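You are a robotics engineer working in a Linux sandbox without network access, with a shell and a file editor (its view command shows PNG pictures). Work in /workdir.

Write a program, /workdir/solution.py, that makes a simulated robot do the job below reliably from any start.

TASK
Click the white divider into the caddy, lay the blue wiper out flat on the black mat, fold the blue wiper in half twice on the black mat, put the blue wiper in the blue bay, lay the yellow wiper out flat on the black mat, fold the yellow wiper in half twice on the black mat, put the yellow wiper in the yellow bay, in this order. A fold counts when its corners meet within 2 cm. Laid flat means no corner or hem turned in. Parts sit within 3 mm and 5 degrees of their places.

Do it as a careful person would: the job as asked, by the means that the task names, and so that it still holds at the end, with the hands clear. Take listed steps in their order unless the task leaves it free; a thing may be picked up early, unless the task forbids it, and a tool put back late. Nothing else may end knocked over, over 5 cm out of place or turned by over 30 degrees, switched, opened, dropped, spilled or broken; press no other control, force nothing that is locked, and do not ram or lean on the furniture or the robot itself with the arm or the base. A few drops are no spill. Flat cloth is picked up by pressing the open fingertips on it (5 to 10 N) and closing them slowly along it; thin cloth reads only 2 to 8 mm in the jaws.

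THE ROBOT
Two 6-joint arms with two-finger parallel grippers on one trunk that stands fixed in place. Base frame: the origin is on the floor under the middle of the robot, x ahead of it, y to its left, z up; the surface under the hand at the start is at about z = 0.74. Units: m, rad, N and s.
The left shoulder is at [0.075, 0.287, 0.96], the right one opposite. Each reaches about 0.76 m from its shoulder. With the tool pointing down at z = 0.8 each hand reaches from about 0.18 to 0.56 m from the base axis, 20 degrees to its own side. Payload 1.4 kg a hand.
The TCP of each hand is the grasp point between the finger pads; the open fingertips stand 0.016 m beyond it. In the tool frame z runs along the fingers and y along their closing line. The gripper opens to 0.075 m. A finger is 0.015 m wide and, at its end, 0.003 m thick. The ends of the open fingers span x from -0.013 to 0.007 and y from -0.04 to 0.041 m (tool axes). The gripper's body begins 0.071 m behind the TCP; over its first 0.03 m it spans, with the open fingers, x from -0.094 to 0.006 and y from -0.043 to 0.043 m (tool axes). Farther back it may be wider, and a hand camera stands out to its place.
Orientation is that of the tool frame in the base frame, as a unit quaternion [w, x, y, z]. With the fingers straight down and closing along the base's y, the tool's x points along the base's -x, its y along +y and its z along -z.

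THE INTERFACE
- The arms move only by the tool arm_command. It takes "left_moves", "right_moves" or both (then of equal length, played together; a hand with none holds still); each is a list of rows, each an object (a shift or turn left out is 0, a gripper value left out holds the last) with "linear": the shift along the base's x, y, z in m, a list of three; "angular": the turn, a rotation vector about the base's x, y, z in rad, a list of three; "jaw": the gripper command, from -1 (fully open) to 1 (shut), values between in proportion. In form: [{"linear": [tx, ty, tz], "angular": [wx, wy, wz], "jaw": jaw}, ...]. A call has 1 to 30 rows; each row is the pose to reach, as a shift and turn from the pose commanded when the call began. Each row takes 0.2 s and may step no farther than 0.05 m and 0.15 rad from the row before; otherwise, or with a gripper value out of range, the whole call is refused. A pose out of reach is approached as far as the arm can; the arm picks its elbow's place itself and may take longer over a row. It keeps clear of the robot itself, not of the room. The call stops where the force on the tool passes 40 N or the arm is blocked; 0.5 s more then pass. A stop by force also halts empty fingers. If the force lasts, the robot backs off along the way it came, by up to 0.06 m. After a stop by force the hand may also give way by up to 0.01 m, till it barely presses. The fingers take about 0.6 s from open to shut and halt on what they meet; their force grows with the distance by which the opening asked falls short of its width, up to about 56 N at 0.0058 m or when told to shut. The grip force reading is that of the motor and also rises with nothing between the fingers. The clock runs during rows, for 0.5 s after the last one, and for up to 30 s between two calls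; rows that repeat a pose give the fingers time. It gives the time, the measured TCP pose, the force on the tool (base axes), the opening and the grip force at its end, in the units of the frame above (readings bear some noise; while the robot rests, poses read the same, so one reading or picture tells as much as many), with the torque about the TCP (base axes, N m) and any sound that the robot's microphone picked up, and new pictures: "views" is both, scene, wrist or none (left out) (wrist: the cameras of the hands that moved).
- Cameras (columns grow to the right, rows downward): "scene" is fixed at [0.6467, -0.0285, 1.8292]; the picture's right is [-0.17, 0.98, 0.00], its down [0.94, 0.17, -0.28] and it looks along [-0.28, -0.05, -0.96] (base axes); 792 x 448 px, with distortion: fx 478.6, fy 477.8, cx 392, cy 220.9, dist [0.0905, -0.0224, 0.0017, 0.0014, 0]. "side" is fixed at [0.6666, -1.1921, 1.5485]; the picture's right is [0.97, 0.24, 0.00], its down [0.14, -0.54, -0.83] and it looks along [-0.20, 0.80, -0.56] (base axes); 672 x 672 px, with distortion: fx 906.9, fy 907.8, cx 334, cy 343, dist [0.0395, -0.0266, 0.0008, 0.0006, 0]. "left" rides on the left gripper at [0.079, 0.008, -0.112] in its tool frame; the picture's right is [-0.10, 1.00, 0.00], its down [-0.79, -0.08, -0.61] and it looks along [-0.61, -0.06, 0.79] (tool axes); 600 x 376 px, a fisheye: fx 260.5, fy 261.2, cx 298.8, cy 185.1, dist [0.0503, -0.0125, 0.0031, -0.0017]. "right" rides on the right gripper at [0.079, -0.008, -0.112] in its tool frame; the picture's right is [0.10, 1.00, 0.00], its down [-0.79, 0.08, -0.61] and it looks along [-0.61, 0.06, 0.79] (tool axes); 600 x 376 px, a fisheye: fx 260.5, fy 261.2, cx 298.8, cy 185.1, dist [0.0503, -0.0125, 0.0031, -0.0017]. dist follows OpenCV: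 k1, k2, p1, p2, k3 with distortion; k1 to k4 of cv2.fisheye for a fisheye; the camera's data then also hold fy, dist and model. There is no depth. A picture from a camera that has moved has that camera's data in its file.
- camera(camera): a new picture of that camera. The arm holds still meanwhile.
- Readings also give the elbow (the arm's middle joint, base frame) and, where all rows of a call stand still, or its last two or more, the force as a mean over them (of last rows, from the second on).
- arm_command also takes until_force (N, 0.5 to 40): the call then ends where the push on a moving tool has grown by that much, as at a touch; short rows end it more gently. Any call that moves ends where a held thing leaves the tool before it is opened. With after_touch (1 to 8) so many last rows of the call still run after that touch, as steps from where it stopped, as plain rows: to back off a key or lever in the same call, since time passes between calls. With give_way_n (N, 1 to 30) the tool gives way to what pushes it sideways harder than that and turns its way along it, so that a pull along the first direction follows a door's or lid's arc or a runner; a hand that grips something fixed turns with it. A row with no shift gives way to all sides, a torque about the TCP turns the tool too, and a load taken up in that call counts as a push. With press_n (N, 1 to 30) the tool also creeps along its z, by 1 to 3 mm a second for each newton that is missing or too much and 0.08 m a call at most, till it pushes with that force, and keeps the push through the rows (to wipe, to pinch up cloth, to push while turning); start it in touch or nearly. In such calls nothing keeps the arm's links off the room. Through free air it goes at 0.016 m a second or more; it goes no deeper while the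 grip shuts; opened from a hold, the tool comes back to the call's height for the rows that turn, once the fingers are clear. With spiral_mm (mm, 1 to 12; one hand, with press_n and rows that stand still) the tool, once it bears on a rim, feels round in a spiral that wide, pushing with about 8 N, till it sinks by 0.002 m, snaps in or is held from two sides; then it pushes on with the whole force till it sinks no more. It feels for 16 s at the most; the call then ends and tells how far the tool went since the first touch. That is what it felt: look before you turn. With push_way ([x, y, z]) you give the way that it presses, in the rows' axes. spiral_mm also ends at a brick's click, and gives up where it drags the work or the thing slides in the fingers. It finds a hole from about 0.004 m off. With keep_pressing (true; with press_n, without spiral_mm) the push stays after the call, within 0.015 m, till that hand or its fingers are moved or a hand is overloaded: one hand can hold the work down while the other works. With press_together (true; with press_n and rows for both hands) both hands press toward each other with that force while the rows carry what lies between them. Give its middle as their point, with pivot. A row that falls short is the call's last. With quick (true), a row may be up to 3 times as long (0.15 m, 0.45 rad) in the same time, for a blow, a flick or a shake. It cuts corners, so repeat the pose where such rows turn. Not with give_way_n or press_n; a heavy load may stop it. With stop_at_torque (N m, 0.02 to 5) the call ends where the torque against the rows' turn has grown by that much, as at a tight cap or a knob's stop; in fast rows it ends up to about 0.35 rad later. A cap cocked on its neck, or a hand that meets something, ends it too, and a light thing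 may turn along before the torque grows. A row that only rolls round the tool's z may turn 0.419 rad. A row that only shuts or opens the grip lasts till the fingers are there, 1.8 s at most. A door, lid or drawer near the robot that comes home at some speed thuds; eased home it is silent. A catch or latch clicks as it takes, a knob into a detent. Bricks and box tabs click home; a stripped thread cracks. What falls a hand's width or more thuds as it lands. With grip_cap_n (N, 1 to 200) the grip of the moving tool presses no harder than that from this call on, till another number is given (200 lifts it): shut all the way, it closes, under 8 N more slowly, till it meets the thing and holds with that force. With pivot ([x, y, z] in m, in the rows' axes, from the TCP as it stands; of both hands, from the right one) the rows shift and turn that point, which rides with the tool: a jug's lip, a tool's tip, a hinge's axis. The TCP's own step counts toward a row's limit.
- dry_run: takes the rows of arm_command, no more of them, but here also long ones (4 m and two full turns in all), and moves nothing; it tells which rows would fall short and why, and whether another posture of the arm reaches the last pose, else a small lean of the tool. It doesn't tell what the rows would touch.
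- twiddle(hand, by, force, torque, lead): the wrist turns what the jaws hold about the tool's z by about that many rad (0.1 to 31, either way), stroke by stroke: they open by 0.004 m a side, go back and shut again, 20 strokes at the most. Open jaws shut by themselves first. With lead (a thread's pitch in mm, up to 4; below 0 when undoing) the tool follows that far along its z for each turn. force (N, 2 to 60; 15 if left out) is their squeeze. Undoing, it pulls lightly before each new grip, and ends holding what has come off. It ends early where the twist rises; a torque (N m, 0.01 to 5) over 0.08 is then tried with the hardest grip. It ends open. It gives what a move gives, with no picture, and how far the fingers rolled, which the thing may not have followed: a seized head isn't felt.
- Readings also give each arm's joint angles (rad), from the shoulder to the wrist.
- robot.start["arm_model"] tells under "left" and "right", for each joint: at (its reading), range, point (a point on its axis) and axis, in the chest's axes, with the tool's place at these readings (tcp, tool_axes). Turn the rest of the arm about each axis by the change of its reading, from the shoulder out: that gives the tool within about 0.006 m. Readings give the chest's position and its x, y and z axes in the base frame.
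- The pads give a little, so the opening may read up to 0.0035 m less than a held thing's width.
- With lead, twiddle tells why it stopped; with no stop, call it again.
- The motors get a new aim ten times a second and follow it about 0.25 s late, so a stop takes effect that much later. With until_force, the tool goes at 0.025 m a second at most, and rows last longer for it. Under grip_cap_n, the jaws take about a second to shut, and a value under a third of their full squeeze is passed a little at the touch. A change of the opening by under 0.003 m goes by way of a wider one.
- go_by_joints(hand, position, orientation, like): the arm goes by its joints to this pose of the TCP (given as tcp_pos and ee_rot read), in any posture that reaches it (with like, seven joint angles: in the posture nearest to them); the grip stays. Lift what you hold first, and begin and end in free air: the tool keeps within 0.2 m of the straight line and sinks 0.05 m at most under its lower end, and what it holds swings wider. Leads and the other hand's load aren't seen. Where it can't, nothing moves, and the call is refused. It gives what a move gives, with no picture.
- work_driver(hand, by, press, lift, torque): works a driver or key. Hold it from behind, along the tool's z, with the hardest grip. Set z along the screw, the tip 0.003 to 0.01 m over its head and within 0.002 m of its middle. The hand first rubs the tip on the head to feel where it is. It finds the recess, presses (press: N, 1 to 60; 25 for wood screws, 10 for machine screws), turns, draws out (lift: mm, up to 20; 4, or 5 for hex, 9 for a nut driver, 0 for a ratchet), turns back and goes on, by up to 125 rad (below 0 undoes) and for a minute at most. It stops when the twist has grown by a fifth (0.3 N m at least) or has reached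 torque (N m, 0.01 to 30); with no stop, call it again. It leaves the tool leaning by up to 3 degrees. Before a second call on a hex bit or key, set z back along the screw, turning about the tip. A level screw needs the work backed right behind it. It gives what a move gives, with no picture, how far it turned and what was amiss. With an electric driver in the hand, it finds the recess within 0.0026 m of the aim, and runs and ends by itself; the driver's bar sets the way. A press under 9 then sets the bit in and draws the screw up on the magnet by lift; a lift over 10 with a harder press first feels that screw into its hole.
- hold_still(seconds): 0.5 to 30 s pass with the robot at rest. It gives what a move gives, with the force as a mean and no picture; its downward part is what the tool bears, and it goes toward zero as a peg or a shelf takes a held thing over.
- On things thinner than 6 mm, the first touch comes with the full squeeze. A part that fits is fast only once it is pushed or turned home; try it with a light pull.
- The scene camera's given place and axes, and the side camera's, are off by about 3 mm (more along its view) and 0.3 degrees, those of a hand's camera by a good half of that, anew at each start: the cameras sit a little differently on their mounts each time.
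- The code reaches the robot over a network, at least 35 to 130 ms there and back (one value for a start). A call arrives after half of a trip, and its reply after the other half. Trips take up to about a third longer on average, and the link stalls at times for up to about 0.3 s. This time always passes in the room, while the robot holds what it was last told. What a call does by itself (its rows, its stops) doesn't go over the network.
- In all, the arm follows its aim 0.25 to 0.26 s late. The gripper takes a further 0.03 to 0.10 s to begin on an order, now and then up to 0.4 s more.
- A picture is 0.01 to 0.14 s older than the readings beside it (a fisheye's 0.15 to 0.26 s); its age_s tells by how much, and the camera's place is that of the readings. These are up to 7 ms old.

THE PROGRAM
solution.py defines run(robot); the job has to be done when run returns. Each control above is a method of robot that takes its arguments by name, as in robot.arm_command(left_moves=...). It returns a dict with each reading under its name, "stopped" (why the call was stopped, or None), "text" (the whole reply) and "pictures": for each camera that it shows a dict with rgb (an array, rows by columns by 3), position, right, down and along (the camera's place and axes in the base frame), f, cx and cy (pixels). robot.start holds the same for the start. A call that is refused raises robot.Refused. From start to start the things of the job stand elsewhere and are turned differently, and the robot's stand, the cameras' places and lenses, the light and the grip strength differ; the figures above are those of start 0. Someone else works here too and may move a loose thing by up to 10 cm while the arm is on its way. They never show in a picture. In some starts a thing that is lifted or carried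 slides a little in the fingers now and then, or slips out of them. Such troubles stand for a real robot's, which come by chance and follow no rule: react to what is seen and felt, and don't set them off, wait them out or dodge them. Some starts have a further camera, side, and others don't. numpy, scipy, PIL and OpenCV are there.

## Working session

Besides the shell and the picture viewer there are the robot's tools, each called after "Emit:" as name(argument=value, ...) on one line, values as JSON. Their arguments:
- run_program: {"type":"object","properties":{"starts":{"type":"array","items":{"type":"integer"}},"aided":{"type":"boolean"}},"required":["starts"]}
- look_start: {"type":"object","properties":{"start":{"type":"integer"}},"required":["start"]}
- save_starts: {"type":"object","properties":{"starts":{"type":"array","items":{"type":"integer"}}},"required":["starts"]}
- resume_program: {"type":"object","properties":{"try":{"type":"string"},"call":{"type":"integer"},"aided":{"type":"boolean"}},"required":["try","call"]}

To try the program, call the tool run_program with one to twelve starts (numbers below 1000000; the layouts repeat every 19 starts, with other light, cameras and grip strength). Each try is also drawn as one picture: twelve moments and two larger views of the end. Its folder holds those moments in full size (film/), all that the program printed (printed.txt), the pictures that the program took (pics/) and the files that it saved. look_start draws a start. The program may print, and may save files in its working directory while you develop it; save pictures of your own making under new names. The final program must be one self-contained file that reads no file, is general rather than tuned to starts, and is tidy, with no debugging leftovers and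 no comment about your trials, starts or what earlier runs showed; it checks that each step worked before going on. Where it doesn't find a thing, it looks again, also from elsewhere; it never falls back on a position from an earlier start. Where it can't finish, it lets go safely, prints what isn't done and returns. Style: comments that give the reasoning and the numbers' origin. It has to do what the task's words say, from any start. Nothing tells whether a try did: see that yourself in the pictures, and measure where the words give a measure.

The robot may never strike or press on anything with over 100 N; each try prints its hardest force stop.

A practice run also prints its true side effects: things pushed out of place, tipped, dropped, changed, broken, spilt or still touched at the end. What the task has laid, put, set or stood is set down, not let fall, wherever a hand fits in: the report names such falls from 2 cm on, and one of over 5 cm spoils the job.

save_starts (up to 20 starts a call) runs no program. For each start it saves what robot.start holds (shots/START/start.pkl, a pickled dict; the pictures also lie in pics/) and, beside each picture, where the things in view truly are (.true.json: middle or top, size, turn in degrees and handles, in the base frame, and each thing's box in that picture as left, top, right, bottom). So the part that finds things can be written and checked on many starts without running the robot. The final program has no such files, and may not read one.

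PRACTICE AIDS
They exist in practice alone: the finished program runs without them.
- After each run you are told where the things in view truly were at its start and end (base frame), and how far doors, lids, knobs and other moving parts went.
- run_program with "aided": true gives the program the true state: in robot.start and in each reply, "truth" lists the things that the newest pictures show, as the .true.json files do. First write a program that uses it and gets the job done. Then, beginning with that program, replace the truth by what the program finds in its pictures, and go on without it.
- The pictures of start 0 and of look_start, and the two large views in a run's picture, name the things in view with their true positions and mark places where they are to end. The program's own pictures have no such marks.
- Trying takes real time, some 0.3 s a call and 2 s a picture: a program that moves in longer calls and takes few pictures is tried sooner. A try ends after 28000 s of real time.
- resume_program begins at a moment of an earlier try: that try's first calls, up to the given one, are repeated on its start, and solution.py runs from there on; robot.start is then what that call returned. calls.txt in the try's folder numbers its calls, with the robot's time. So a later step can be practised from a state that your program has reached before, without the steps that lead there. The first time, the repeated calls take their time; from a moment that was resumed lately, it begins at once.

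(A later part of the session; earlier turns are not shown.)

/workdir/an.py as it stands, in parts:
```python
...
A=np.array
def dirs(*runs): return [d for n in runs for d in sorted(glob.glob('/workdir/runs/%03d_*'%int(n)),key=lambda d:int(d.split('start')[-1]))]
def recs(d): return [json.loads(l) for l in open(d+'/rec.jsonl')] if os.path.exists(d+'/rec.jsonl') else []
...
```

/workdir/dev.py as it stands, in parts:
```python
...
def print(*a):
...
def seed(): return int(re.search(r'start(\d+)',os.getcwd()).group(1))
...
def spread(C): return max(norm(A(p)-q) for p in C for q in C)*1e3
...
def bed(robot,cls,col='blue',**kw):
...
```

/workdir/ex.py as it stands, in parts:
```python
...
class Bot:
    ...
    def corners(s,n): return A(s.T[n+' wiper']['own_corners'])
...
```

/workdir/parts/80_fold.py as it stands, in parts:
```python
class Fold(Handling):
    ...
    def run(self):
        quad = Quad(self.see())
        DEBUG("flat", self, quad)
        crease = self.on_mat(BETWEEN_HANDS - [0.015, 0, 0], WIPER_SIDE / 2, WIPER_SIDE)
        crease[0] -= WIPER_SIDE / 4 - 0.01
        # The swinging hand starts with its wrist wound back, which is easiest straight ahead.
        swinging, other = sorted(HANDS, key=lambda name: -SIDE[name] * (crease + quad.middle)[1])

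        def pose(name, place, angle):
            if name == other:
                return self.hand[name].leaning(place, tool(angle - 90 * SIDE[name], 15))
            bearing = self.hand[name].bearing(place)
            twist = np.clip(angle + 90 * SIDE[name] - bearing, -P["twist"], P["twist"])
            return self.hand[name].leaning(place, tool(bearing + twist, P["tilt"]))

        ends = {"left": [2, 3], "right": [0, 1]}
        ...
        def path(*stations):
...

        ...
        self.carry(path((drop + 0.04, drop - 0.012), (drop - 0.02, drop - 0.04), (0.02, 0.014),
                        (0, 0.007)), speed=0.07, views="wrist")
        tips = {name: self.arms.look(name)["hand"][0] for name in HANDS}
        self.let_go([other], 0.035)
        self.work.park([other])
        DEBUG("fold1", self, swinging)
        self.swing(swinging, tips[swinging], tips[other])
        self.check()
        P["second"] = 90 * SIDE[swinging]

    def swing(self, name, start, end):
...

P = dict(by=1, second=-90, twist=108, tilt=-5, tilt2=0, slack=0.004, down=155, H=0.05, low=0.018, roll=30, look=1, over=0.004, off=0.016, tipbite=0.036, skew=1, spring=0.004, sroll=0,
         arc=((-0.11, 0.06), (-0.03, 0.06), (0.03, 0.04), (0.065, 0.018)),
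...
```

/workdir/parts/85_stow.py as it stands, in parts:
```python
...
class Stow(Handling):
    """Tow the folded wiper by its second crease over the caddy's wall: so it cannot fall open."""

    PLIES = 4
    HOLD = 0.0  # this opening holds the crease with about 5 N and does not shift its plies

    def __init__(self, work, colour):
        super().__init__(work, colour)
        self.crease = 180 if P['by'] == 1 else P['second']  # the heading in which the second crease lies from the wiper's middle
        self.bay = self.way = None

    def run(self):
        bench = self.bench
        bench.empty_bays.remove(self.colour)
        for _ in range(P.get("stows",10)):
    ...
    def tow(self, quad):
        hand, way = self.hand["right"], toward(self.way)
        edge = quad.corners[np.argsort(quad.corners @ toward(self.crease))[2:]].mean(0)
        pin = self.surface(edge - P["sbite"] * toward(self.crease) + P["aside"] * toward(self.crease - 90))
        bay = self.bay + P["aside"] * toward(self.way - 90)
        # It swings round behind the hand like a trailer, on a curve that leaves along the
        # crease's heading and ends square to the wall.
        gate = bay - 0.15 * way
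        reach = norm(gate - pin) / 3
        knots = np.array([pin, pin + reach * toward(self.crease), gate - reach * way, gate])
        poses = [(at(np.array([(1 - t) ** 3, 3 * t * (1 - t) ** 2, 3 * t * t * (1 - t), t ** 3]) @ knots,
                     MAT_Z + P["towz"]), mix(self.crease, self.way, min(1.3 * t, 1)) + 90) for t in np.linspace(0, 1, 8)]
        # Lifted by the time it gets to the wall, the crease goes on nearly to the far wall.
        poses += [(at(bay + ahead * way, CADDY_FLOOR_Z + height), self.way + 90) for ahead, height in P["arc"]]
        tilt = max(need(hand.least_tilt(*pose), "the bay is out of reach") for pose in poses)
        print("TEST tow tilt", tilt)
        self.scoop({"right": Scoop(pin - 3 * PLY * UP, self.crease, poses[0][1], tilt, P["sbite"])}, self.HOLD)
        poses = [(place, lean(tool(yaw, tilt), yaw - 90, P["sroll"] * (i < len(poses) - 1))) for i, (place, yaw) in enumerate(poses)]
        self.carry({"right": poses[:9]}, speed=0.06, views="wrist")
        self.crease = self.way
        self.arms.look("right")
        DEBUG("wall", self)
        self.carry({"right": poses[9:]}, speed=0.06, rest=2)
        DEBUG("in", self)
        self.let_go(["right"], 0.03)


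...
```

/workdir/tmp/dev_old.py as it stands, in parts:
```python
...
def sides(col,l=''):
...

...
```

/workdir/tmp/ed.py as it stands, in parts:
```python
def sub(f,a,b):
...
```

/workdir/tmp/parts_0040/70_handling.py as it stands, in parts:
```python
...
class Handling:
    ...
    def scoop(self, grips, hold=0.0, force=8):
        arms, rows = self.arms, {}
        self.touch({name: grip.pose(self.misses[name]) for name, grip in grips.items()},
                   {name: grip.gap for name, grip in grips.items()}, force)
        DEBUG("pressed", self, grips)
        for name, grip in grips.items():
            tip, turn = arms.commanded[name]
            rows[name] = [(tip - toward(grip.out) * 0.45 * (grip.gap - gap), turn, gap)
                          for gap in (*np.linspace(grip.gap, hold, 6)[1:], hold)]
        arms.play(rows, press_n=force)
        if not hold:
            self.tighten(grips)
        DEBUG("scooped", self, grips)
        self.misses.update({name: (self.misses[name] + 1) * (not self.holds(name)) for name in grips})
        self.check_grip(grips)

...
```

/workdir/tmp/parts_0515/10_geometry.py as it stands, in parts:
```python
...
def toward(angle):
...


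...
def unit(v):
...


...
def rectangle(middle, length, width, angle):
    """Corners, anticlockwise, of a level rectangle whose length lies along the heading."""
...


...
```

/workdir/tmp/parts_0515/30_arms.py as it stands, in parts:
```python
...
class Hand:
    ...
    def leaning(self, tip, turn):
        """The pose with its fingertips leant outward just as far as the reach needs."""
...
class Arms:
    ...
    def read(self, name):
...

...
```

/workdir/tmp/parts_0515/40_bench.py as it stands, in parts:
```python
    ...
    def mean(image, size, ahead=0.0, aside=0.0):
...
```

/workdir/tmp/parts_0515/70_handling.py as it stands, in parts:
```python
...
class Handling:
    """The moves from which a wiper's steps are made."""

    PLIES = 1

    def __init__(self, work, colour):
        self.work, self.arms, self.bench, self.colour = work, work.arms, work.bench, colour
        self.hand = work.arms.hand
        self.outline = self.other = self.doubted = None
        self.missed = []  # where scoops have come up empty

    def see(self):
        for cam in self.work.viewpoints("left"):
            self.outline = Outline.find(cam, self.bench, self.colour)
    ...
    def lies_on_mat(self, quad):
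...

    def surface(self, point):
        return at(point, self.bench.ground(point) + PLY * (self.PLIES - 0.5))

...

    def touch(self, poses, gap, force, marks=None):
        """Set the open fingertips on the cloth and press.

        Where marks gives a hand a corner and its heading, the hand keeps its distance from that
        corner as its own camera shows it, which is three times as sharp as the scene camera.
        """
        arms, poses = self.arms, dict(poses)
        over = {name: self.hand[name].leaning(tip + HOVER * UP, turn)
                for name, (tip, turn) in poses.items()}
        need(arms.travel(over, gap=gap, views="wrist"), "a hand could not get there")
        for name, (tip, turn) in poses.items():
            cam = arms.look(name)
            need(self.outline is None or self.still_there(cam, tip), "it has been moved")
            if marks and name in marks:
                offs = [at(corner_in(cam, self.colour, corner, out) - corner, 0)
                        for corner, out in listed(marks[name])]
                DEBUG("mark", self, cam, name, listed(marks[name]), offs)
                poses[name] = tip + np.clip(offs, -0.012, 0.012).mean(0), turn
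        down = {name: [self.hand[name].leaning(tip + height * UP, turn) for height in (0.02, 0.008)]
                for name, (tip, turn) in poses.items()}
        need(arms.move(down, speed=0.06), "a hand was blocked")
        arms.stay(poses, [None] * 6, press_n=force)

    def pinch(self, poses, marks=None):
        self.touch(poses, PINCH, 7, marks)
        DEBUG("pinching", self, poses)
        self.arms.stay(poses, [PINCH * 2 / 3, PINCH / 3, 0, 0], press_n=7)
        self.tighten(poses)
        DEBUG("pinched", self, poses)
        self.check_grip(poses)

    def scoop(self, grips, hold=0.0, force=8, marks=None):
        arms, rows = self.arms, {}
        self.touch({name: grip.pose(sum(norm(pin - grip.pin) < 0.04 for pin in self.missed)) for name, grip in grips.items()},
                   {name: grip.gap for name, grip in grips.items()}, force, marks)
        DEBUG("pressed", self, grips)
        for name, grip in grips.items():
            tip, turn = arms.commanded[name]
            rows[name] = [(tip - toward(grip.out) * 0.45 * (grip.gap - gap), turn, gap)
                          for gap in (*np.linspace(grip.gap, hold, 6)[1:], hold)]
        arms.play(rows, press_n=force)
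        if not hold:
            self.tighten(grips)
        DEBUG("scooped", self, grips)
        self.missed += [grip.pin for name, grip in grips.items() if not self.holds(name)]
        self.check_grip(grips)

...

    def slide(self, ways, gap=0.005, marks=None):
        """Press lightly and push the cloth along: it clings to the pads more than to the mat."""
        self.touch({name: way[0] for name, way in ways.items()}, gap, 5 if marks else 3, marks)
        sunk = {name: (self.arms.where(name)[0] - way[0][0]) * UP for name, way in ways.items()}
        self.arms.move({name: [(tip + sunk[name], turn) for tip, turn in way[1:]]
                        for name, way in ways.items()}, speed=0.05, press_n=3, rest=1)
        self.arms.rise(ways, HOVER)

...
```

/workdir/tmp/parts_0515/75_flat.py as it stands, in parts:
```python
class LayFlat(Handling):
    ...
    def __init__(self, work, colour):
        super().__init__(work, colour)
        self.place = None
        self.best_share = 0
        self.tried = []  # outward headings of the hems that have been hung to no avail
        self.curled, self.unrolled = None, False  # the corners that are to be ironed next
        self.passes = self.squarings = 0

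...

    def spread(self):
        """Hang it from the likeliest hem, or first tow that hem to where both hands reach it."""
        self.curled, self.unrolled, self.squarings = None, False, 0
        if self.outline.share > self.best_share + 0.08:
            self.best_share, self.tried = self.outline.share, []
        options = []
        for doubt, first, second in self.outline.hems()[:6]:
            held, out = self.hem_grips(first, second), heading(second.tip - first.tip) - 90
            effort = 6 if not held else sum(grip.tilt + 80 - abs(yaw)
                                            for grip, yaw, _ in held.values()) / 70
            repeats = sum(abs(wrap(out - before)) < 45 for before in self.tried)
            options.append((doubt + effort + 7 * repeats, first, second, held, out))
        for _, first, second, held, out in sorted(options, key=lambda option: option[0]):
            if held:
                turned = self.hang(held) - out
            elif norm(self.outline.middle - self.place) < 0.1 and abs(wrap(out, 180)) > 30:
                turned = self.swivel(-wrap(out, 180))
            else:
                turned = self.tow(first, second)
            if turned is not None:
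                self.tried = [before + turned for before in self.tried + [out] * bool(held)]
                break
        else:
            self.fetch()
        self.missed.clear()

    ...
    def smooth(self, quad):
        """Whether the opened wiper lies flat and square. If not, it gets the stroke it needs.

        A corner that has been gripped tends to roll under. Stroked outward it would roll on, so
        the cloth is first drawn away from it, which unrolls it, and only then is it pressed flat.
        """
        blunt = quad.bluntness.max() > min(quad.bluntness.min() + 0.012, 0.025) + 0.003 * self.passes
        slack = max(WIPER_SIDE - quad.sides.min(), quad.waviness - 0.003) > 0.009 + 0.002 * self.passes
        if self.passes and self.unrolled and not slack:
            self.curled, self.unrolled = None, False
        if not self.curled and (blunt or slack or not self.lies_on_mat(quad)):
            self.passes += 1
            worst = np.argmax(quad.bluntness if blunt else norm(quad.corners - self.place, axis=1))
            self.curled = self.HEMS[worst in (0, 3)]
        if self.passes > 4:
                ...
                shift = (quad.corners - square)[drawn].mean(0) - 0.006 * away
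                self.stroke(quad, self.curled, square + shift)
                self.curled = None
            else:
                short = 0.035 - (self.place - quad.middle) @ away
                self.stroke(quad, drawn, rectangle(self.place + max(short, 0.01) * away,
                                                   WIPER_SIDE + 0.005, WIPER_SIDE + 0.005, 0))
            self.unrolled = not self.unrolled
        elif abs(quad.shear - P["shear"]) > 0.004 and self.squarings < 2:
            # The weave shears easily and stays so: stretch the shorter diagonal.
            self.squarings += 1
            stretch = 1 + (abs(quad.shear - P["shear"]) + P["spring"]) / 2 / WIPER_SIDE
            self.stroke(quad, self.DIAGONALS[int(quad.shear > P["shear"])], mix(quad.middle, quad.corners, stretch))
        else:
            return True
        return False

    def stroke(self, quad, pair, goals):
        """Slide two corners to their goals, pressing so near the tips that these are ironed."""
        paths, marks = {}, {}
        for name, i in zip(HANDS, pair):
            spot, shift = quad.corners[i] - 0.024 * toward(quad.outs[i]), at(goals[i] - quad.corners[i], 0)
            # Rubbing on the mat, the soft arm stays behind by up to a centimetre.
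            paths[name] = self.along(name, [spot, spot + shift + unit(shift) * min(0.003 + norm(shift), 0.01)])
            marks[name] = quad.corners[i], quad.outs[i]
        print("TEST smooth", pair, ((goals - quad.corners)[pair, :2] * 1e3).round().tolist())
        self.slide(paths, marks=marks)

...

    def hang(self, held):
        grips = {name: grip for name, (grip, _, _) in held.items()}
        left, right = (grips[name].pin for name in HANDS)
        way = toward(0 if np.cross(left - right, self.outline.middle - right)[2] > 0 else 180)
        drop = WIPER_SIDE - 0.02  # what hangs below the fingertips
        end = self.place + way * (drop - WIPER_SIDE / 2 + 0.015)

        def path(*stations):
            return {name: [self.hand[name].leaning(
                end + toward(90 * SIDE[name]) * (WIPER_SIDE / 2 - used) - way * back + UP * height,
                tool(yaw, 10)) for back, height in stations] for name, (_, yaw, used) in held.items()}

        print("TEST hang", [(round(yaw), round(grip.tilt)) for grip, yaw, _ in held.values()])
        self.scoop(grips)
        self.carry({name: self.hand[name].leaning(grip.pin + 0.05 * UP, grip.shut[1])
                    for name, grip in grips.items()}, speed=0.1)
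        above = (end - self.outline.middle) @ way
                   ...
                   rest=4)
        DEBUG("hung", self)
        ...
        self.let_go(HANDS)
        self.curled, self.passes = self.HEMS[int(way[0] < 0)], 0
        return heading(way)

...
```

View /workdir/tmp/a.png

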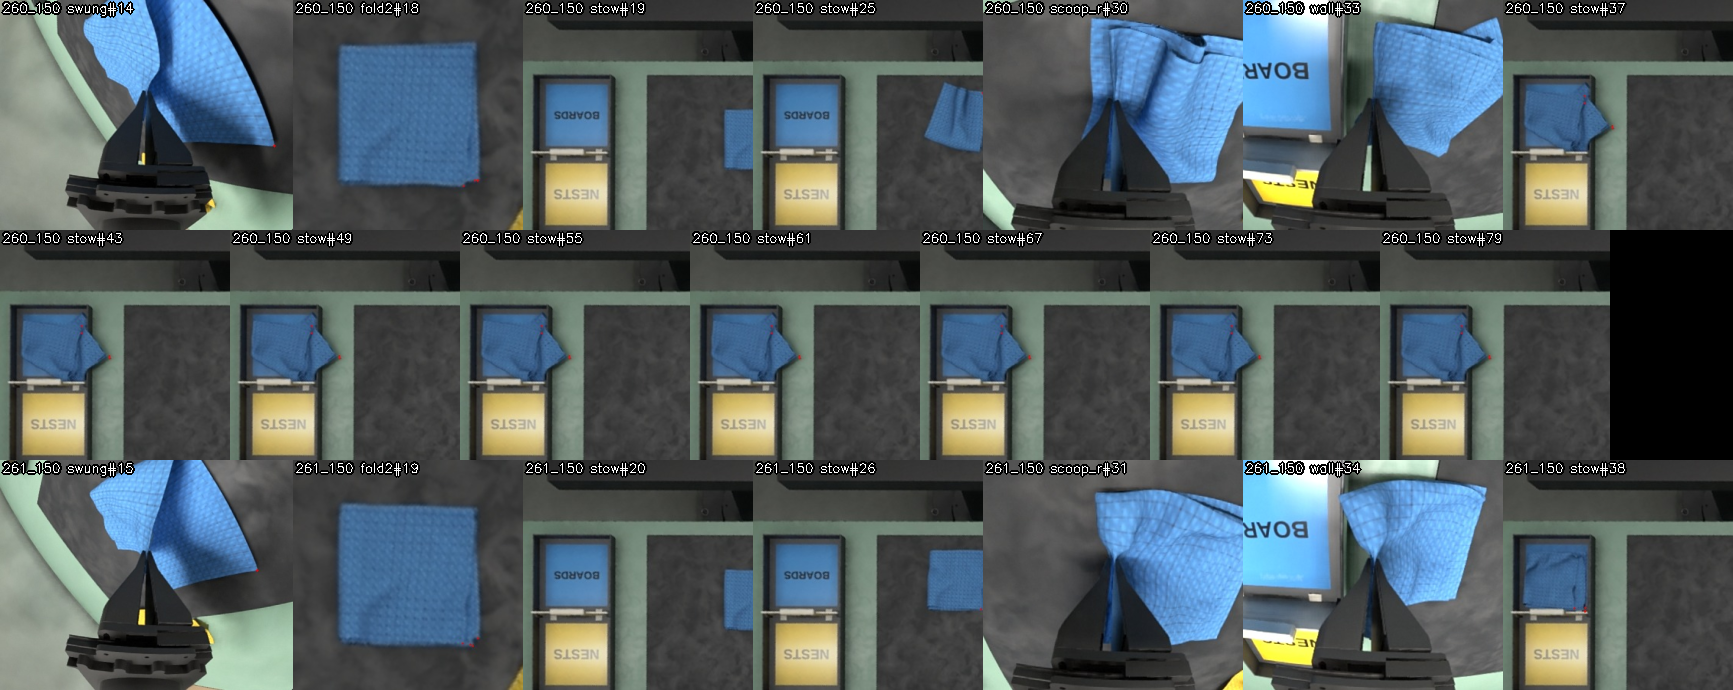

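```bash
cd /workdir && grep -v '^   look' runs/261_*/log.txt | cut -c1-200 | tail -22; grep -v '^   look' runs/260_*/log.txt | cut -c1-200 | sed -n '/^#2[6-9]/,/^#44/p' | head -40
```

```text
#23 e_up/turn/slide/touch/stay t244(+1.7) | l [0.4069, 0.088, 0.7684] F[-1.25, 0.24, 1.64] gap 4.3 g0 | r [0.4099, -0.0472, 0.7626] F[-0.49, -0.56, 1.88] gap 4.2 g0
#24 line_up/turn/slide/glide t247(+3.2) | l [0.3554, 0.0136, 0.7667] F[3.2, 1.0, 7.7] gap 4.3 g0 | r [0.362, -0.1062, 0.7584] F[1.9, 3.2, 6.8] gap 3.6 g0
#25 e_up/turn/slide/rise/glide t248(+1.1) | l [0.3485, 0.016, 0.8318] F[0.1, -0.5, -2.1] gap 4.3 g0 | r [0.3467, -0.1179, 0.822] F[1.0, -0.4, -0.8] gap 4.2 g0
#26 overview/park/travel/glide t254(+5.4) | l [0.1081, 0.5705, 0.9409] F[-0.28, -0.16, 0.07] gap 4.3 g0 | r [0.1144, -0.555, 0.9441] F[-0.22, -0.71, 0.07] gap 4.2 g0
REC 9 stow
TEST stage 0 [0.0103 0.0065 0.0015]
TEST tow tilt 0.0
#27 w/scoop/touch/travel/glide t263(+8.8) | r [0.3603, -0.1093, 0.8327] F[-1.75, -0.8, 0.15] gap 43.3 g0
TEST still 0.0 0.0
#28 tow/scoop/touch/glide t265(+1.9) | r [0.3625, -0.1066, 0.7669] F[0.7, -0.6, 0.1] gap 43.3 g0
#29 tow/scoop/touch/stay t266(+1.7) | r [0.3622, -0.1061, 0.7606] F[0.12, -0.38, 6.82] gap 43.3 g0
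#30 tow/scoop t268(+2.0) | r [0.3554, -0.0943, 0.7634] F[4.2, -1.8, 10.5] gap 2.7 g52
REC 10 scoop_r
#32 tow/carry/glide t275(+6.6) | r [0.3554, -0.2939, 0.8126] F[-0.2, -0.7, -1.0] gap 2.7 g52
#33 tow/carry/glide t276(+1.0) | r [0.3555, -0.2939, 0.8126] F[0.04, 0.4, -1.15] gap 2.7 g52
REC 11 wall
#35 tow/carry/glide t280(+4.5) | r [0.3544, -0.463, 0.7716] F[-0.35, 0.69, 0.33] gap 2.6 g52
REC 12 in
#36 tow/let_go/stay t282(+1.5) | r [0.3558, -0.4637, 0.7717] F[-1.17, 0.67, 0.82] gap 29.5 g0
#37 tow/let_go/rise/glide t283(+1.0) | r [0.3632, -0.4572, 0.8133] F[2.0, -0.6, -1.4] gap 29.5 g0
#38 overview/park/travel/glide t287(+3.9) | r [0.1103, -0.5572, 0.9461] F[0.24, -1.86, 0.13] gap 29.5 g0
REC 13 stow
#26 w/scoop/touch/travel/glide t255(+7.4) | r [0.3405, -0.0919, 0.8264] F[-0.17, 0.46, 0.55] gap 43.1 g0
TEST still 0.0 0.0
#27 tow/scoop/touch/glide t257(+1.8) | r [0.3419, -0.0951, 0.7683] F[0.0, 0.0, 1.1] gap 43.1 g0
#28 tow/scoop/touch/stay t258(+1.8) | r [0.3401, -0.0944, 0.7597] F[0.07, -0.58, 6.55] gap 43.1 g0
#29 tow/scoop t260(+1.7) | r [0.3416, -0.0816, 0.7614] F[-0.9, -4.0, 9.1] gap 2.2 g40
REC 10 scoop_r
#31 tow/carry/glide t267(+6.7) | r [0.3547, -0.2942, 0.8135] F[1.9, 0.9, -0.9] gap 2.2 g40
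#32 tow/carry/glide t268(+0.9) | r [0.3547, -0.2942, 0.8135] F[1.5, 0.47, -0.52] gap 2.2 g40
REC 11 wall
#34 tow/carry/glide t272(+4.5) | r [0.353, -0.4663, 0.776] F[-1.11, 0.97, 0.61] gap 2.2 g40
REC 12 in
#35 tow/let_go/stay t274(+1.6) | r [0.3533, -0.4667, 0.7754] F[0.31, 0.14, 0.68] gap 30.1 g0
#36 tow/let_go/rise/glide t275(+1.1) | r [0.3582, -0.4633, 0.8206] F[3.0, -2.2, -2.3] gap 30.1 g0
#37 overview/park/travel/glide t279(+4.0) | r [0.109, -0.5523, 0.9442] F[-0.13, 0.25, -0.84] gap 30.1 g0
REC 13 stow
#38 e/slide/touch/travel/glide t285(+5.6) | r [0.3455, -0.3756, 0.8397] F[-0.99, 0.67, 0.22] gap 4.0 g0
#39 free/slide/touch/glide t286(+1.9) | r [0.3469, -0.3751, 0.777] F[0.7, -0.5, 1.7] gap 4.0 g0
#40 free/slide/touch/stay t288(+1.7) | r [0.3466, -0.3745, 0.7722] F[-0.86, 0.07, 1.38] gap 4.0 g0
#41 free/slide/glide t291(+2.6) | r [0.3462, -0.4552, 0.7654] F[-2.1, 1.5, 0.8] gap 4.0 g0
#42 free/slide/rise/glide t292(+1.2) | r [0.3464, -0.4559, 0.8329] F[1.3, -0.8, -1.3] gap 4.0 g0
#43 overview/park/travel/glide t295(+3.1) | r [0.1098, -0.5539, 0.945] F[-0.6, 0.75, -0.59] gap 4.0 g0
REC 14 stow
#44 e/slide/touch/travel/glide t301(+5.9) | r [0.3462, -0.375, 0.838] F[-0.13, 0.56, 0.59] gap 4.0 g0
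```

```bash
cd /workdir && python3 an.py notes+flats 242 && python3 an.py show 242 149y,155b,156b see 135
```

```text
05:45:02
148 done 2 sees [7, 7] Laying blue : it is not in fingers
149 done 1 sees [13, 16] Laying blue : it is not in fingers x3; Laying yellow : it is not in fingers x2; Giving up: it does not lie flat
150 done 2 sees [5, 6] 
151 done 0 sees [9, 0] Folding blue : it has been moved; Giving up: its corners do not meet
152 done 2 sees [6, 9] 
153 done 2 sees [10, 5] 
154 done 2 sees [6, 7] 
155 done 0 sees [16, 0] Laying blue : a hand was blocked x2; Laying blue : it is not in fingers; Giving up: it does not lie flat
156 done 0 sees [16, 0] Divider: it has slid in fingers; Laying blue : a hand could not go on; Laying blue : a hand could not get there x7; Laying blue : a hand was blocked x2; Giving up: it does not lie flat
157 done 2 sees [13, 8] 
158 done 1 sees [9, 5] Putting yellow : it is not in fingers x4; Giving up: it is not inside its bay
159 done 2 sees [6, 6] Putting blue : it is not in fingers; Laying yellow : it is not in fingers
148: (27)T!(25)T(38)H(k16 b17 w11 s-6)30(k1 b16 w3 s-6)21(k-1 b18 w4 s-5)20(k-3 b18 w3 s5) // (32)T(56)H(k13 b21 w6 s1)21(k2 b19 w2 s-2)30(k-1 b20 w3 s-3)20(k0 b20 w4 s14)31(k1 b18 w4 s-9) // 
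149: (30)T!(30)T!(30)T!(29)T(49)H(k15 b30 w10 s-21)30(k5 b28 w4 s-12)21(k2 b28 w4 s-10)30(k2 b30 w3 s-9)30(k3 b24 w5 s-9)21(k-2 b28 w4 s-9)20(k5 b26 w6 s13)31(k2 b30 w4 s-9) // (35)T(75)H(k11 b44 w7 s-10)21(k3 b44 w2 s-7)30(k-1 b45 w2 s-5)30(k-2 b45 w3 s-5)30(k-1 b46 w3 s-7)30(k5 b46 w4 s-8)30(k5 b46 w4 s-8)H!(k29 b48 w8 s-13)H!(k51 b48 w9 s-17)H(k56 b46 w12 s-10)21(k4 b45 w3 s-2)30(k0 b46 w3 s-1)30(k0 b48 w3 s-2)30(k0 b46 w3 s-4)30
150: (27)H(k11 b63 w12 s-13)H(k7 b41 w6 s-7)21(k0 b17 w4 s-5)30(k-2 b17 w4 s-3) // (30)T(52)H(78)H(k16 b19 w7 s-7)30(k3 b17 w2 s-4)21(k1 b17 w3 s0) // 
151: (29)T(55)H(k20 b22 w11 s-16)30(k3 b26 w6 s-13)21(k3 b26 w3 s-8)30(k0 b28 w3 s-8)21(k4 b24 w7 s-12)20(k9 b22 w9 s2) // 
152: (30)T(25)H(56)H(k18 b17 w14 s15)21(k1 b17 w3 s4)30(k0 b17 w4 s3) // (31)T(67)H(70)H(k118 b22 w60 s-41)H(82)H(k36 b32 w21 s-33)30(k16 b19 w9 s-12)21(k4 b17 w4 s-2)21(k2 b18 w3 s-1) // 
153: (30)T(33)S(31)H(64)H(k44 b25 w34 s-5)H(k35 b20 w28 s-6)S(82)H(k5 b17 w3 s3)21(k3 b19 w3 s4)30(k1 b20 w4 s2) // (35)T(59)H(k9 b19 w5 s13)21(k4 b18 w3 s5)30(k2 b18 w2 s4) // 
154: (29)H(k26 b17 w8 s-25)30(k6 b16 w6 s-15)21(k0 b15 w4 s-9)20(k1 b15 w4 s10)31(k4 b17 w4 s-12) // (32)T(61)H(k17 b17 w9 s-9)21(k2 b18 w2 s-2)30(k-1 b17 w3 s-3)20(k3 b17 w4 s16)31(k1 b18 w4 s-4) // 
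155: (30)T(40)H(82)H(k29 b15 w26 s-6)H(k21 b25 w18 s-10)30(k6 b47 w8 s-6)21(k4 b39 w6 s-5)30(k4 b42 w5 s-6)30(k6 b45 w7 s-6)30!(k6 b43 w7 s-6)30(k4 b45 w6 s-4)30!(k3 b45 w6 s-4)30(k3 b46 w6 s-6)H!(k14 b42 w6 s-10)H(k23 b22 w16 s-4)30(k7 b30 w8 s-7)21
156: (29)H!(28)T(41)H(k17 b34 w7 s-15)30(k3 b41 w5 s-13)21(k-1 b45 w5 s-6)30(k0 b43 w4 s-10)30(k1 b45 w3 s-8)30!(k0 b46 w4 s-8)30!(k0 b46 w4 s-8)30!(k0 b46 w5 s-8)30!(k0 b46 w4 s-8)30!(k0 b46 w4 s-8)30!(k0 b46 w5 s-8)30!(k0 b46 w4 s-8)30!(k0 b46 w4 s-8)30!
157: (31)T(33)H(70)H(81)H(81)H(k28 b56 w22 s-21)H(k12 b30 w9 s-3)30(k5 b30 w7 s-5)21(k-1 b32 w5 s-1)21(k0 b31 w5 s-3)21(k0 b32 w5 s-4)21(k1 b32 w4 s-3)30(k0 b27 w6 s-2) // (31)T(40)H(42)S(40)H(74)H(k21 b20 w12 s1)30(k9 b22 w9 s-1)21(k3 b18 w5 s-1) // 
158: (31)T(37)H(74)H(k31 b30 w29 s-12)H(k15 b17 w11 s-16)30(k2 b17 w5 s-6)21(k2 b18 w4 s-4)20(k1 b17 w4 s12)31(k1 b17 w5 s-9) // (33)T(70)H(k12 b15 w5 s11)21(k6 b15 w3 s4)30(k3 b16 w3 s4) // 
159: (25)T(41)H(k13 b26 w9 s-6)30(k7 b24 w7 s-1)21(k2 b18 w4 s-5)20(k0 b19 w5 s0) // (33)T!(33)T(59)H(k15 b17 w6 s9)21(k5 b17 w3 s3)30(k3 b19 w2 s4) // 
05:45:02
```

View /workdir/tmp/a.png

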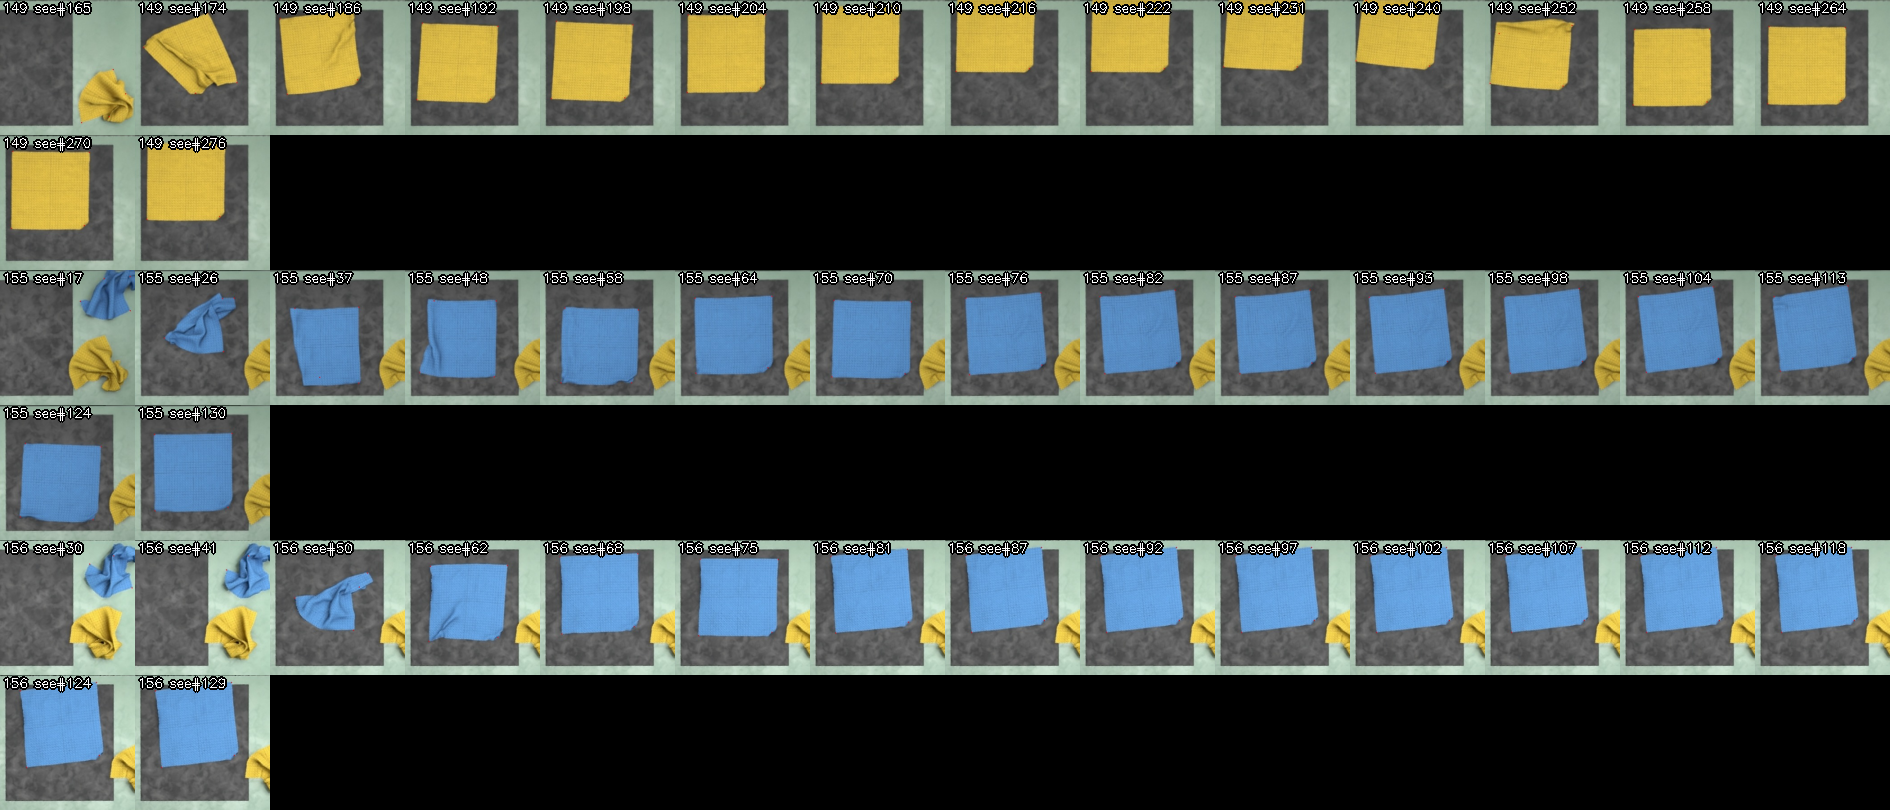

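```bash
cd /workdir && cat > tmp/ears.py <<'E'
import sys; sys.path.insert(0,'/workdir')
from an import *
# all spread states with a blunt corner: where is the true corner
it=[]
for d in dirs(*sys.argv[1:]):
    o=''
    for r in recs(d):
        if r['l']=='see' and r['share']>0.85 and 'C' in r and r['wav']<0.025:
            Q=A(r['Q']);C=A(r['C']); b=A(r['blunt'])*1e3; i=b.argmax()
            if b[i]>27:
                c=C[norm(C-Q[i],axis=1).argmin()]; o+=' %s@%d:c%d b%d in%d z%d'%(r['col'][0],r['call'],i,b[i],norm((c-Q[i])[:2])*1e3,c[2]*1e3-743)
            elif o and not o.endswith('ok'): o+=' ok'
    if o: print(d.split('/')[-1],o)
E
ls runs | awk -F_ '{print $1}' | uniq -c | awk '$1>5{printf "%s ",$2}'; echo; python3 tmp/ears.py $(ls runs | awk -F_ '{print $1}' | uniq -c | awk '$1>5 && $2>170{printf "%s ",$2}') | cut -c1-420
```

```text
004 006 052 055 059 060 063 064 067 068 164 217 223 231 240 242 
217_start112  y@155:c2 b28 in8 z4 ok
217_start113  b@37:c2 b29 in12 z2 b@43:c2 b27 in13 z6 ok b@55:c2 b46 in13 z6 ok
217_start120  b@46:c0 b35 in19 z1 b@52:c0 b33 in19 z1 ok
217_start122  b@62:c3 b32 in19 z1 b@68:c3 b32 in18 z1 ok b@164:c0 b28 in17 z1 b@170:c0 b27 in14 z1 b@176:c0 b31 in17 z1 b@199:c0 b27 in9 z1 ok b@211:c2 b32 in22 z1 b@217:c2 b33 in22 z1 b@223:c2 b35 in21 z1 b@229:c2 b33 in21 z1 b@235:c2 b33 in21 z1 b@241:c2 b34 in20 z1 b@247:c2 b31 in20 z1 b@257:c2 b31 in17 z1 b@263:c2 b33 in20 z1 b@269:c2 b35 in20 z1 b@275:c2 b33 in19 z1 b@281:c2 b31 in19 z1 b@287:c2 b33 in20 z1 b@29
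223_start126  b@26:c2 b30 in14 z1 ok
223_start127  b@63:c1 b33 in17 z1 b@69:c1 b30 in13 z1 b@75:c1 b33 in16 z1 b@81:c1 b34 in15 z1
223_start129  b@23:c0 b35 in21 z1 b@29:c0 b33 in21 z1 ok
223_start131  b@16:c2 b28 in12 z1 ok b@28:c2 b33 in17 z1 ok b@46:c2 b33 in16 z1 b@52:c2 b32 in12 z1 ok b@64:c2 b33 in17 z1
223_start132  b@25:c2 b28 in12 z13 b@31:c2 b29 in11 z13 b@37:c2 b30 in12 z15 b@43:c2 b28 in11 z14 b@49:c2 b30 in11 z14 ok b@61:c2 b28 in10 z15 b@67:c2 b27 in10 z15
223_start133  b@63:c3 b34 in17 z23 b@69:c3 b43 in12 z22 b@75:c3 b32 in10 z17
223_start135  y@144:c1 b30 in10 z1 ok y@174:c1 b28 in10 z1 y@180:c1 b27 in10 z1 y@186:c1 b27 in9 z1
231_start125  y@255:c0 b30 in40 z12 ok y@278:c2 b36 in13 z1
231_start128  b@39:c0 b40 in24 z1 b@45:c0 b34 in21 z1 b@51:c0 b35 in21 z1 b@57:c0 b32 in20 z1 b@63:c0 b34 in22 z1 b@69:c0 b32 in21 z1 b@75:c0 b34 in22 z1
231_start130  b@36:c0 b41 in16 z1 b@42:c2 b32 in13 z1 b@48:c2 b34 in16 z1 ok b@60:c2 b33 in14 z1 ok b@72:c2 b34 in14 z1 b@78:c2 b28 in10 z1
231_start132  y@183:c3 b32 in34 z8 y@189:c3 b30 in36 z15 y@195:c3 b32 in35 z15 y@201:c3 b36 in32 z23 y@207:c3 b36 in33 z23 y@213:c3 b40 in34 z23 y@223:c3 b36 in21 z24 y@229:c3 b40 in23 z27
231_start133  y@277:c2 b27 in12 z12 ok
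240_start136  y@150:c1 b31 in15 z1 ok
240_start137  b@31:c0 b62 in50 z1 b@37:c0 b68 in53 z1 b@43:c0 b69 in53 z1 b@49:c0 b68 in53 z1 b@55:c0 b69 in54 z1 b@61:c0 b68 in54 z1 b@67:c0 b65 in52 z1 b@73:c0 b70 in52 z1 b@80:c0 b68 in52 z1 b@90:c0 b64 in59 z3 b@96:c0 b66 in50 z1 b@102:c0 b67 in53 z1 b@108:c0 b66 in52 z1 b@114:c0 b65 in52 z1 b@120:c0 b64 in50 z1
240_start143  b@46:c2 b46 in18 z4 b@52:c2 b32 in10 z3 ok
242_start149  b@65:c2 b30 in12 z1 b@71:c2 b28 in14 z2 b@77:c2 b28 in13 z5 b@83:c2 b30 in14 z5 ok b@95:c2 b28 in14 z5 ok b@107:c2 b30 in13 z5 y@186:c2 b44 in19 z20 y@192:c2 b44 in19 z20 y@198:c2 b44 in19 z20 y@204:c2 b44 in20 z20 y@210:c2 b46 in20 z20 y@216:c2 b46 in19 z20 y@222:c2 b46 in20 z20 y@231:c2 b48 in20 z20 y@240:c2 b47 in19 z20 y@252:c2 b46 in19 z20 y@258:c2 b44 in20 z20 y@264:c2 b46 in20 z20 y@270:c2 b47 in
242_start150  b@29:c0 b62 in43 z1 b@39:c0 b41 in27 z1 ok
242_start151  b@55:c2 b27 in13 z10 ok
242_start152  y@173:c3 b32 in13 z1 ok
242_start155  b@64:c2 b46 in20 z21 b@70:c2 b38 in21 z21 b@76:c2 b42 in21 z20 b@82:c2 b44 in20 z20 b@87:c2 b42 in20 z20 b@93:c2 b44 in21 z20 b@98:c2 b44 in22 z20 b@104:c2 b46 in21 z20 b@113:c2 b42 in21 z20 ok b@130:c2 b30 in13 z20
242_start156  b@62:c2 b34 in15 z17 b@68:c2 b40 in16 z18 b@75:c2 b44 in20 z18 b@81:c2 b42 in19 z18 b@87:c2 b44 in20 z18 b@92:c2 b46 in20 z18 b@97:c2 b46 in20 z18 b@102:c2 b46 in20 z18 b@107:c2 b46 in20 z18 b@112:c2 b46 in20 z18 b@118:c2 b46 in20 z18 b@124:c2 b46 in20 z18 b@129:c2 b46 in20 z18
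242_start157  b@72:c0 b56 in35 z1 b@83:c0 b30 in21 z15 b@89:c0 b29 in22 z10 b@95:c0 b32 in23 z11 b@101:c0 b30 in22 z10 b@107:c0 b32 in22 z10 b@113:c2 b31 in15 z-2 b@119:c0 b27 in17 z15 ok
```

```bash
cd /workdir/tmp && cp -r ../parts parts_0550 && cat > e1.py <<'E'
from ed import sub
sub(70,"def touch(self, poses, gap, force, marks=None):","def touch(self, poses, gap, force, marks=(), run_ups=()):")
sub(70,"""        down = {name: [self.hand[name].leaning(tip + height * UP, turn) for height in (0.02, 0.008)]
                for name, (tip, turn) in poses.items()}
""","""        down = {}
        for name, (tip, turn) in poses.items():
            steps = np.outer((0.02, 0.014, 0.008), UP)
            if name in run_ups:
                steps = [at(run_ups[name], 0.02), at(run_ups[name], 0.004), 0.004 * UP]
            down[name] = [self.hand[name].leaning(tip + step, turn) for step in steps]
""")
sub(70,"if marks and name in marks:","if name in marks:")
sub(70,"def pinch(self, poses, marks=None):","def pinch(self, poses, marks=()):")
sub(70,"hold=0.0, force=8, marks=None):","hold=0.0, force=8, follow=0.45):")
sub(70,"for name, grip in grips.items()}, force, marks)","for name, grip in grips.items()}, force)")
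sub(70,"* 0.45 * (grip.gap - gap)","* follow * (grip.gap - gap)")
sub(70,"def slide(self, ways, gap=0.005, marks=None):","def slide(self, ways, gap=0.005, **aiming):")
sub(70,"gap, 5 if marks else 3, marks)","gap, 5, **aiming)")
sub(70,"    PLIES = 1\n\n","")
sub(70,"PLY * (self.PLIES - 0.5))","PLY / 2)")
sub(85,"    PLIES = 4\n    HOLD = 0.0  # this opening holds the crease with about 5 N and does not shift its plies\n\n","")
sub(85,"self.crease = 180 if P['by'] == 1 else P['second']  #","self.crease = -90  #")
sub(85,"pin - 3 * PLY * UP, self.crease, poses[0][1], tilt, P[\"sbite\"])}, self.HOLD)","pin, self.crease, poses[0][1], tilt, P[\"sbite\"])}, P[\"hold\"], P[\"sforce\"], P[\"follow\"])")
sub(80,"by=1, second=-90, ","hold=0.0, sforce=8, follow=0.75, pinch=0.04, ")
sub(80,"        P[\"second\"] = 90 * SIDE[swinging]\n","")
sub(80,"""        # The swinging hand starts with its wrist wound back, which is easiest straight ahead.
        swinging, other = sorted(HANDS, key=lambda name: -SIDE[name] * (crease + quad.middle)[1])
""","""        swinging, other = "right", "left"
""")
sub(70,"""        self.touch(poses, PINCH, 7, marks)""","""        PINCH = P["pinch"]
        self.touch(poses, PINCH, 7, marks)""")
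s=open('../parts/75_flat.py').read()
a=s.index('        blunt = quad.bluntness.max() > min'); b=s.index('        elif abs(quad.shear - P')
s=s[:a]+'''        blunt = quad.bluntness.max() > min(quad.bluntness.min() + 0.012, 0.025) + 0.002 * self.passes
        slack = max(WIPER_SIDE - quad.sides.min(), quad.waviness - 0.003) > 0.009 + 0.002 * self.passes
        if self.retouches and self.unrolled and not (blunt or slack):
            self.curled, self.unrolled = None, False
        if not self.curled and (blunt or slack or not self.lies_on_mat(quad)):
            self.passes, self.retouches = self.passes + 1, self.retouches + 1
            worst = np.argmax(quad.bluntness if blunt else norm(quad.corners - self.place, axis=1))
            self.curled = self.HEMS[worst in (0, 3)]
        if self.retouches > 2 + (not blunt):
            self.spread(overturn=blunt)
        elif self.curled:
            drawn = self.HEMS[1 - self.HEMS.index(self.curled)]
            away = unit(quad.middle - quad.corners[self.curled].mean(0))
            beyond = (quad.middle - self.place) @ away
            if self.unrolled:
                square = rectangle(quad.middle, WIPER_SIDE, WIPER_SIDE, quad.angle)
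                shift = (quad.corners - square)[drawn].mean(0) - max(0.006, beyond - 0.02) * away
                self.stroke(quad, self.curled, square + shift,
                            quad.bluntness.argmax() if blunt and self.retouches else None)
                self.curled = None
            else:
                self.stroke(quad, drawn, rectangle(self.place + np.clip(beyond + 0.035, 0.01, 0.05) * away,
                                                   WIPER_SIDE + 0.005, WIPER_SIDE + 0.005, 0))
            self.unrolled = not self.unrolled
'''+s[b:]
open('../parts/75_flat.py','w').write(s)
sub(75,"self.passes = self.squarings = 0","self.passes = self.retouches = self.squarings = 0")
sub(75,"def spread(self):","def spread(self, overturn=False):")
sub(75,"self.curled, self.unrolled, self.squarings = None, False, 0","self.curled, self.unrolled, self.retouches, self.squarings = None, False, 0, 0")
sub(75,"self.hang(held) - out","self.hang(held, overturn) - out")
sub(75,"def hang(self, held):","def hang(self, held, overturn):")
sub(75,"way = toward(0 if np.cross(left - right, self.outline.middle - right)[2] > 0 else 180)","far = np.cross(left - right, self.outline.middle - right)[2] > 0\n        way = toward(0 if far != overturn else 180)")
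sub(75,"self.curled, self.passes = self.HEMS[int(way[0] < 0)], 0","self.curled = self.HEMS[int(way[0] < 0)]")
sub(75,"def stroke(self, quad, pair, goals):","def stroke(self, quad, pair, goals, raised=None):")
sub(75,"paths, marks = {}, {}","paths, marks, run_ups = {}, {}, {}")
sub(75,"quad.corners[i] - 0.024 * toward","quad.corners[i] - (0.012 if i == raised else 0.024) * toward")
sub(75,"""            marks[name] = quad.corners[i], quad.outs[i]
""","""            if i == raised:
                run_ups[name] = -0.04 * toward(quad.outs[i])
            else:
                marks[name] = quad.corners[i], quad.outs[i]
""")
sub(75,"""print("TEST smooth", pair,""","""print("TEST smooth", pair + [9] * len(run_ups),""")
sub(75,"self.slide(paths, marks=marks)","self.slide(paths, marks=marks, run_ups=run_ups)")
E
python3 e1.py && cd .. && cat > solution.py <<'E'
import sys; sys.path.insert(0,'/workdir')
from dev import *
@guard
def run(robot):
    s=bed(robot,LayFlat,rounds=4 if seed()==155 else 9); s.passes=s.retouches=1 if seed()==155 else 2; s.squarings=2
    if seed()==155: s.curled=s.HEMS[0]; s.unrolled=True
    s.run()
E
```

```text
(no output)
```

Emit:
resume_program(try="242_start155", call=64, aided=true)

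```text
start 155: the program ran to its end; ended at 314 s after 29 calls; force stops 0; side effects: none; picture: runs/262_start155/film.png
truly, at the start (base frame, m): white divider middle [0.37, -0.37, 0.771], turned 0.0 degrees; blue wiper middle [0.247, 0.204, 0.76], its own corners [[0.194, 0.272, 0.741], [0.202, 0.175, 0.741], [0.285, 0.087, 0.741], [0.32, 0.271, 0.743]], 30% lying open; black mat top [0.42, -0.14, 0.743], turned -90.0 degrees; blue bay top [0.306, -0.51, 0.744], turned -90.0 degrees; yellow wiper middle [0.544, 0.17, 0.757], its own corners [[0.505, 0.233, 0.741], [0.6, 0.185, 0.741], [0.614, 0.068, 0.748], [0.411, 0.177, 0.741]], 36% lying open; yellow bay top [0.494, -0.51, 0.744], turned -90.0 degrees; wiper caddy middle [0.4, -0.51, 0.758], turned -90.0 degrees
truly, at the end (base frame, m): white divider middle [0.4, -0.51, 0.775], turned -90.0 degrees; blue wiper middle [0.465, -0.143, 0.745], its own corners [[0.595, -0.005, 0.758], [0.601, -0.276, 0.757], [0.325, -0.286, 0.75], [0.334, -0.011, 0.744]], 98% lying open; black mat top [0.42, -0.14, 0.743], turned -90.0 degrees; blue bay top [0.306, -0.51, 0.744], turned -90.0 degrees; yellow wiper middle [0.544, 0.17, 0.757], its own corners [[0.505, 0.233, 0.741], [0.6, 0.185, 0.741], [0.614, 0.068, 0.748], [0.411, 0.177, 0.741]], 36% lying open; yellow bay top [0.494, -0.51, 0.744], turned -90.0 degrees; wiper caddy middle [0.4, -0.51, 0.758], turned -90.0 degrees
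EXC
```

Emit:
resume_program(try="231_start128", call=51, aided=true)

```text
start 128: the program ran to its end; ended at 353 s after 60 calls; force stops 0; side effects: none; picture: runs/263_start128/film.png
truly, at the start (base frame, m): white divider middle [0.412, -0.226, 0.771], turned 3.0 degrees; blue wiper middle [0.345, 0.321, 0.76], its own corners [[0.291, 0.409, 0.741], [0.311, 0.308, 0.741], [0.344, 0.225, 0.741], [0.411, 0.392, 0.743]], 31% lying open; black mat top [0.47, 0.01, 0.743], turned -90.0 degrees; blue bay top [0.356, -0.36, 0.744], turned -90.0 degrees; yellow wiper middle [0.646, 0.305, 0.756], its own corners [[0.602, 0.373, 0.741], [0.701, 0.328, 0.741], [0.721, 0.206, 0.741], [0.52, 0.295, 0.741]], 36% lying open; yellow bay top [0.544, -0.36, 0.744], turned -90.0 degrees; wiper caddy middle [0.45, -0.36, 0.758], turned -90.0 degrees
truly, at the end (base frame, m): white divider middle [0.45, -0.36, 0.775], turned -90.0 degrees; blue wiper middle [0.44, -0.022, 0.745], its own corners [[0.576, 0.126, 0.744], [0.575, -0.152, 0.757], [0.337, -0.169, 0.75], [0.352, 0.1, 0.745]], 88% lying open; black mat top [0.47, 0.01, 0.743], turned -90.0 degrees; blue bay top [0.356, -0.36, 0.744], turned -90.0 degrees; yellow wiper middle [0.646, 0.305, 0.756], its own corners [[0.602, 0.373, 0.741], [0.701, 0.328, 0.741], [0.721, 0.206, 0.741], [0.52, 0.295, 0.741]], 36% lying open; yellow bay top [0.544, -0.36, 0.744], turned -90.0 degrees; wiper caddy middle [0.45, -0.36, 0.758], turned -90.0 degrees
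EXC
```

```bash
cd /workdir && python3 an.py flats+notes 262 263 && python3 tmp/ears.py 262 263 && python3 an.py runs 262,263 'see' 210
```

```text
05:57:36
155: (k7 b49 w8 s-6)219(k24 b20 w17 s-18)21(k22 b18 w15 s-17)30(k2 b45 w5 s-5)H
128: (k0 b34 w3 s-6)H(k41 b32 w3 s12)21(k42 b32 w5 s11)30(k39 b34 w4 s12)30(k40 b34 w4 s10)219(k40 b26 w6 s10)30(k40 b28 w4 s10)21(k40 b26 w5 s11)30(k41 b28 w4 s10)21
155 done 0 sees [4, 0] 
128 done 0 sees [9, 0] 
262_start155  b@2:c2 b48 in20 z21 ok b@20:c2 b44 in17 z21
263_start128  b@2:c0 b33 in21 z1 b@13:c1 b32 in20 z11 b@19:c1 b32 in20 z11 b@25:c1 b33 in19 z11 b@31:c1 b34 in20 z11 ok b@43:c1 b27 in11 z14 ok b@55:c1 b27 in10 z14
05:57:36
```

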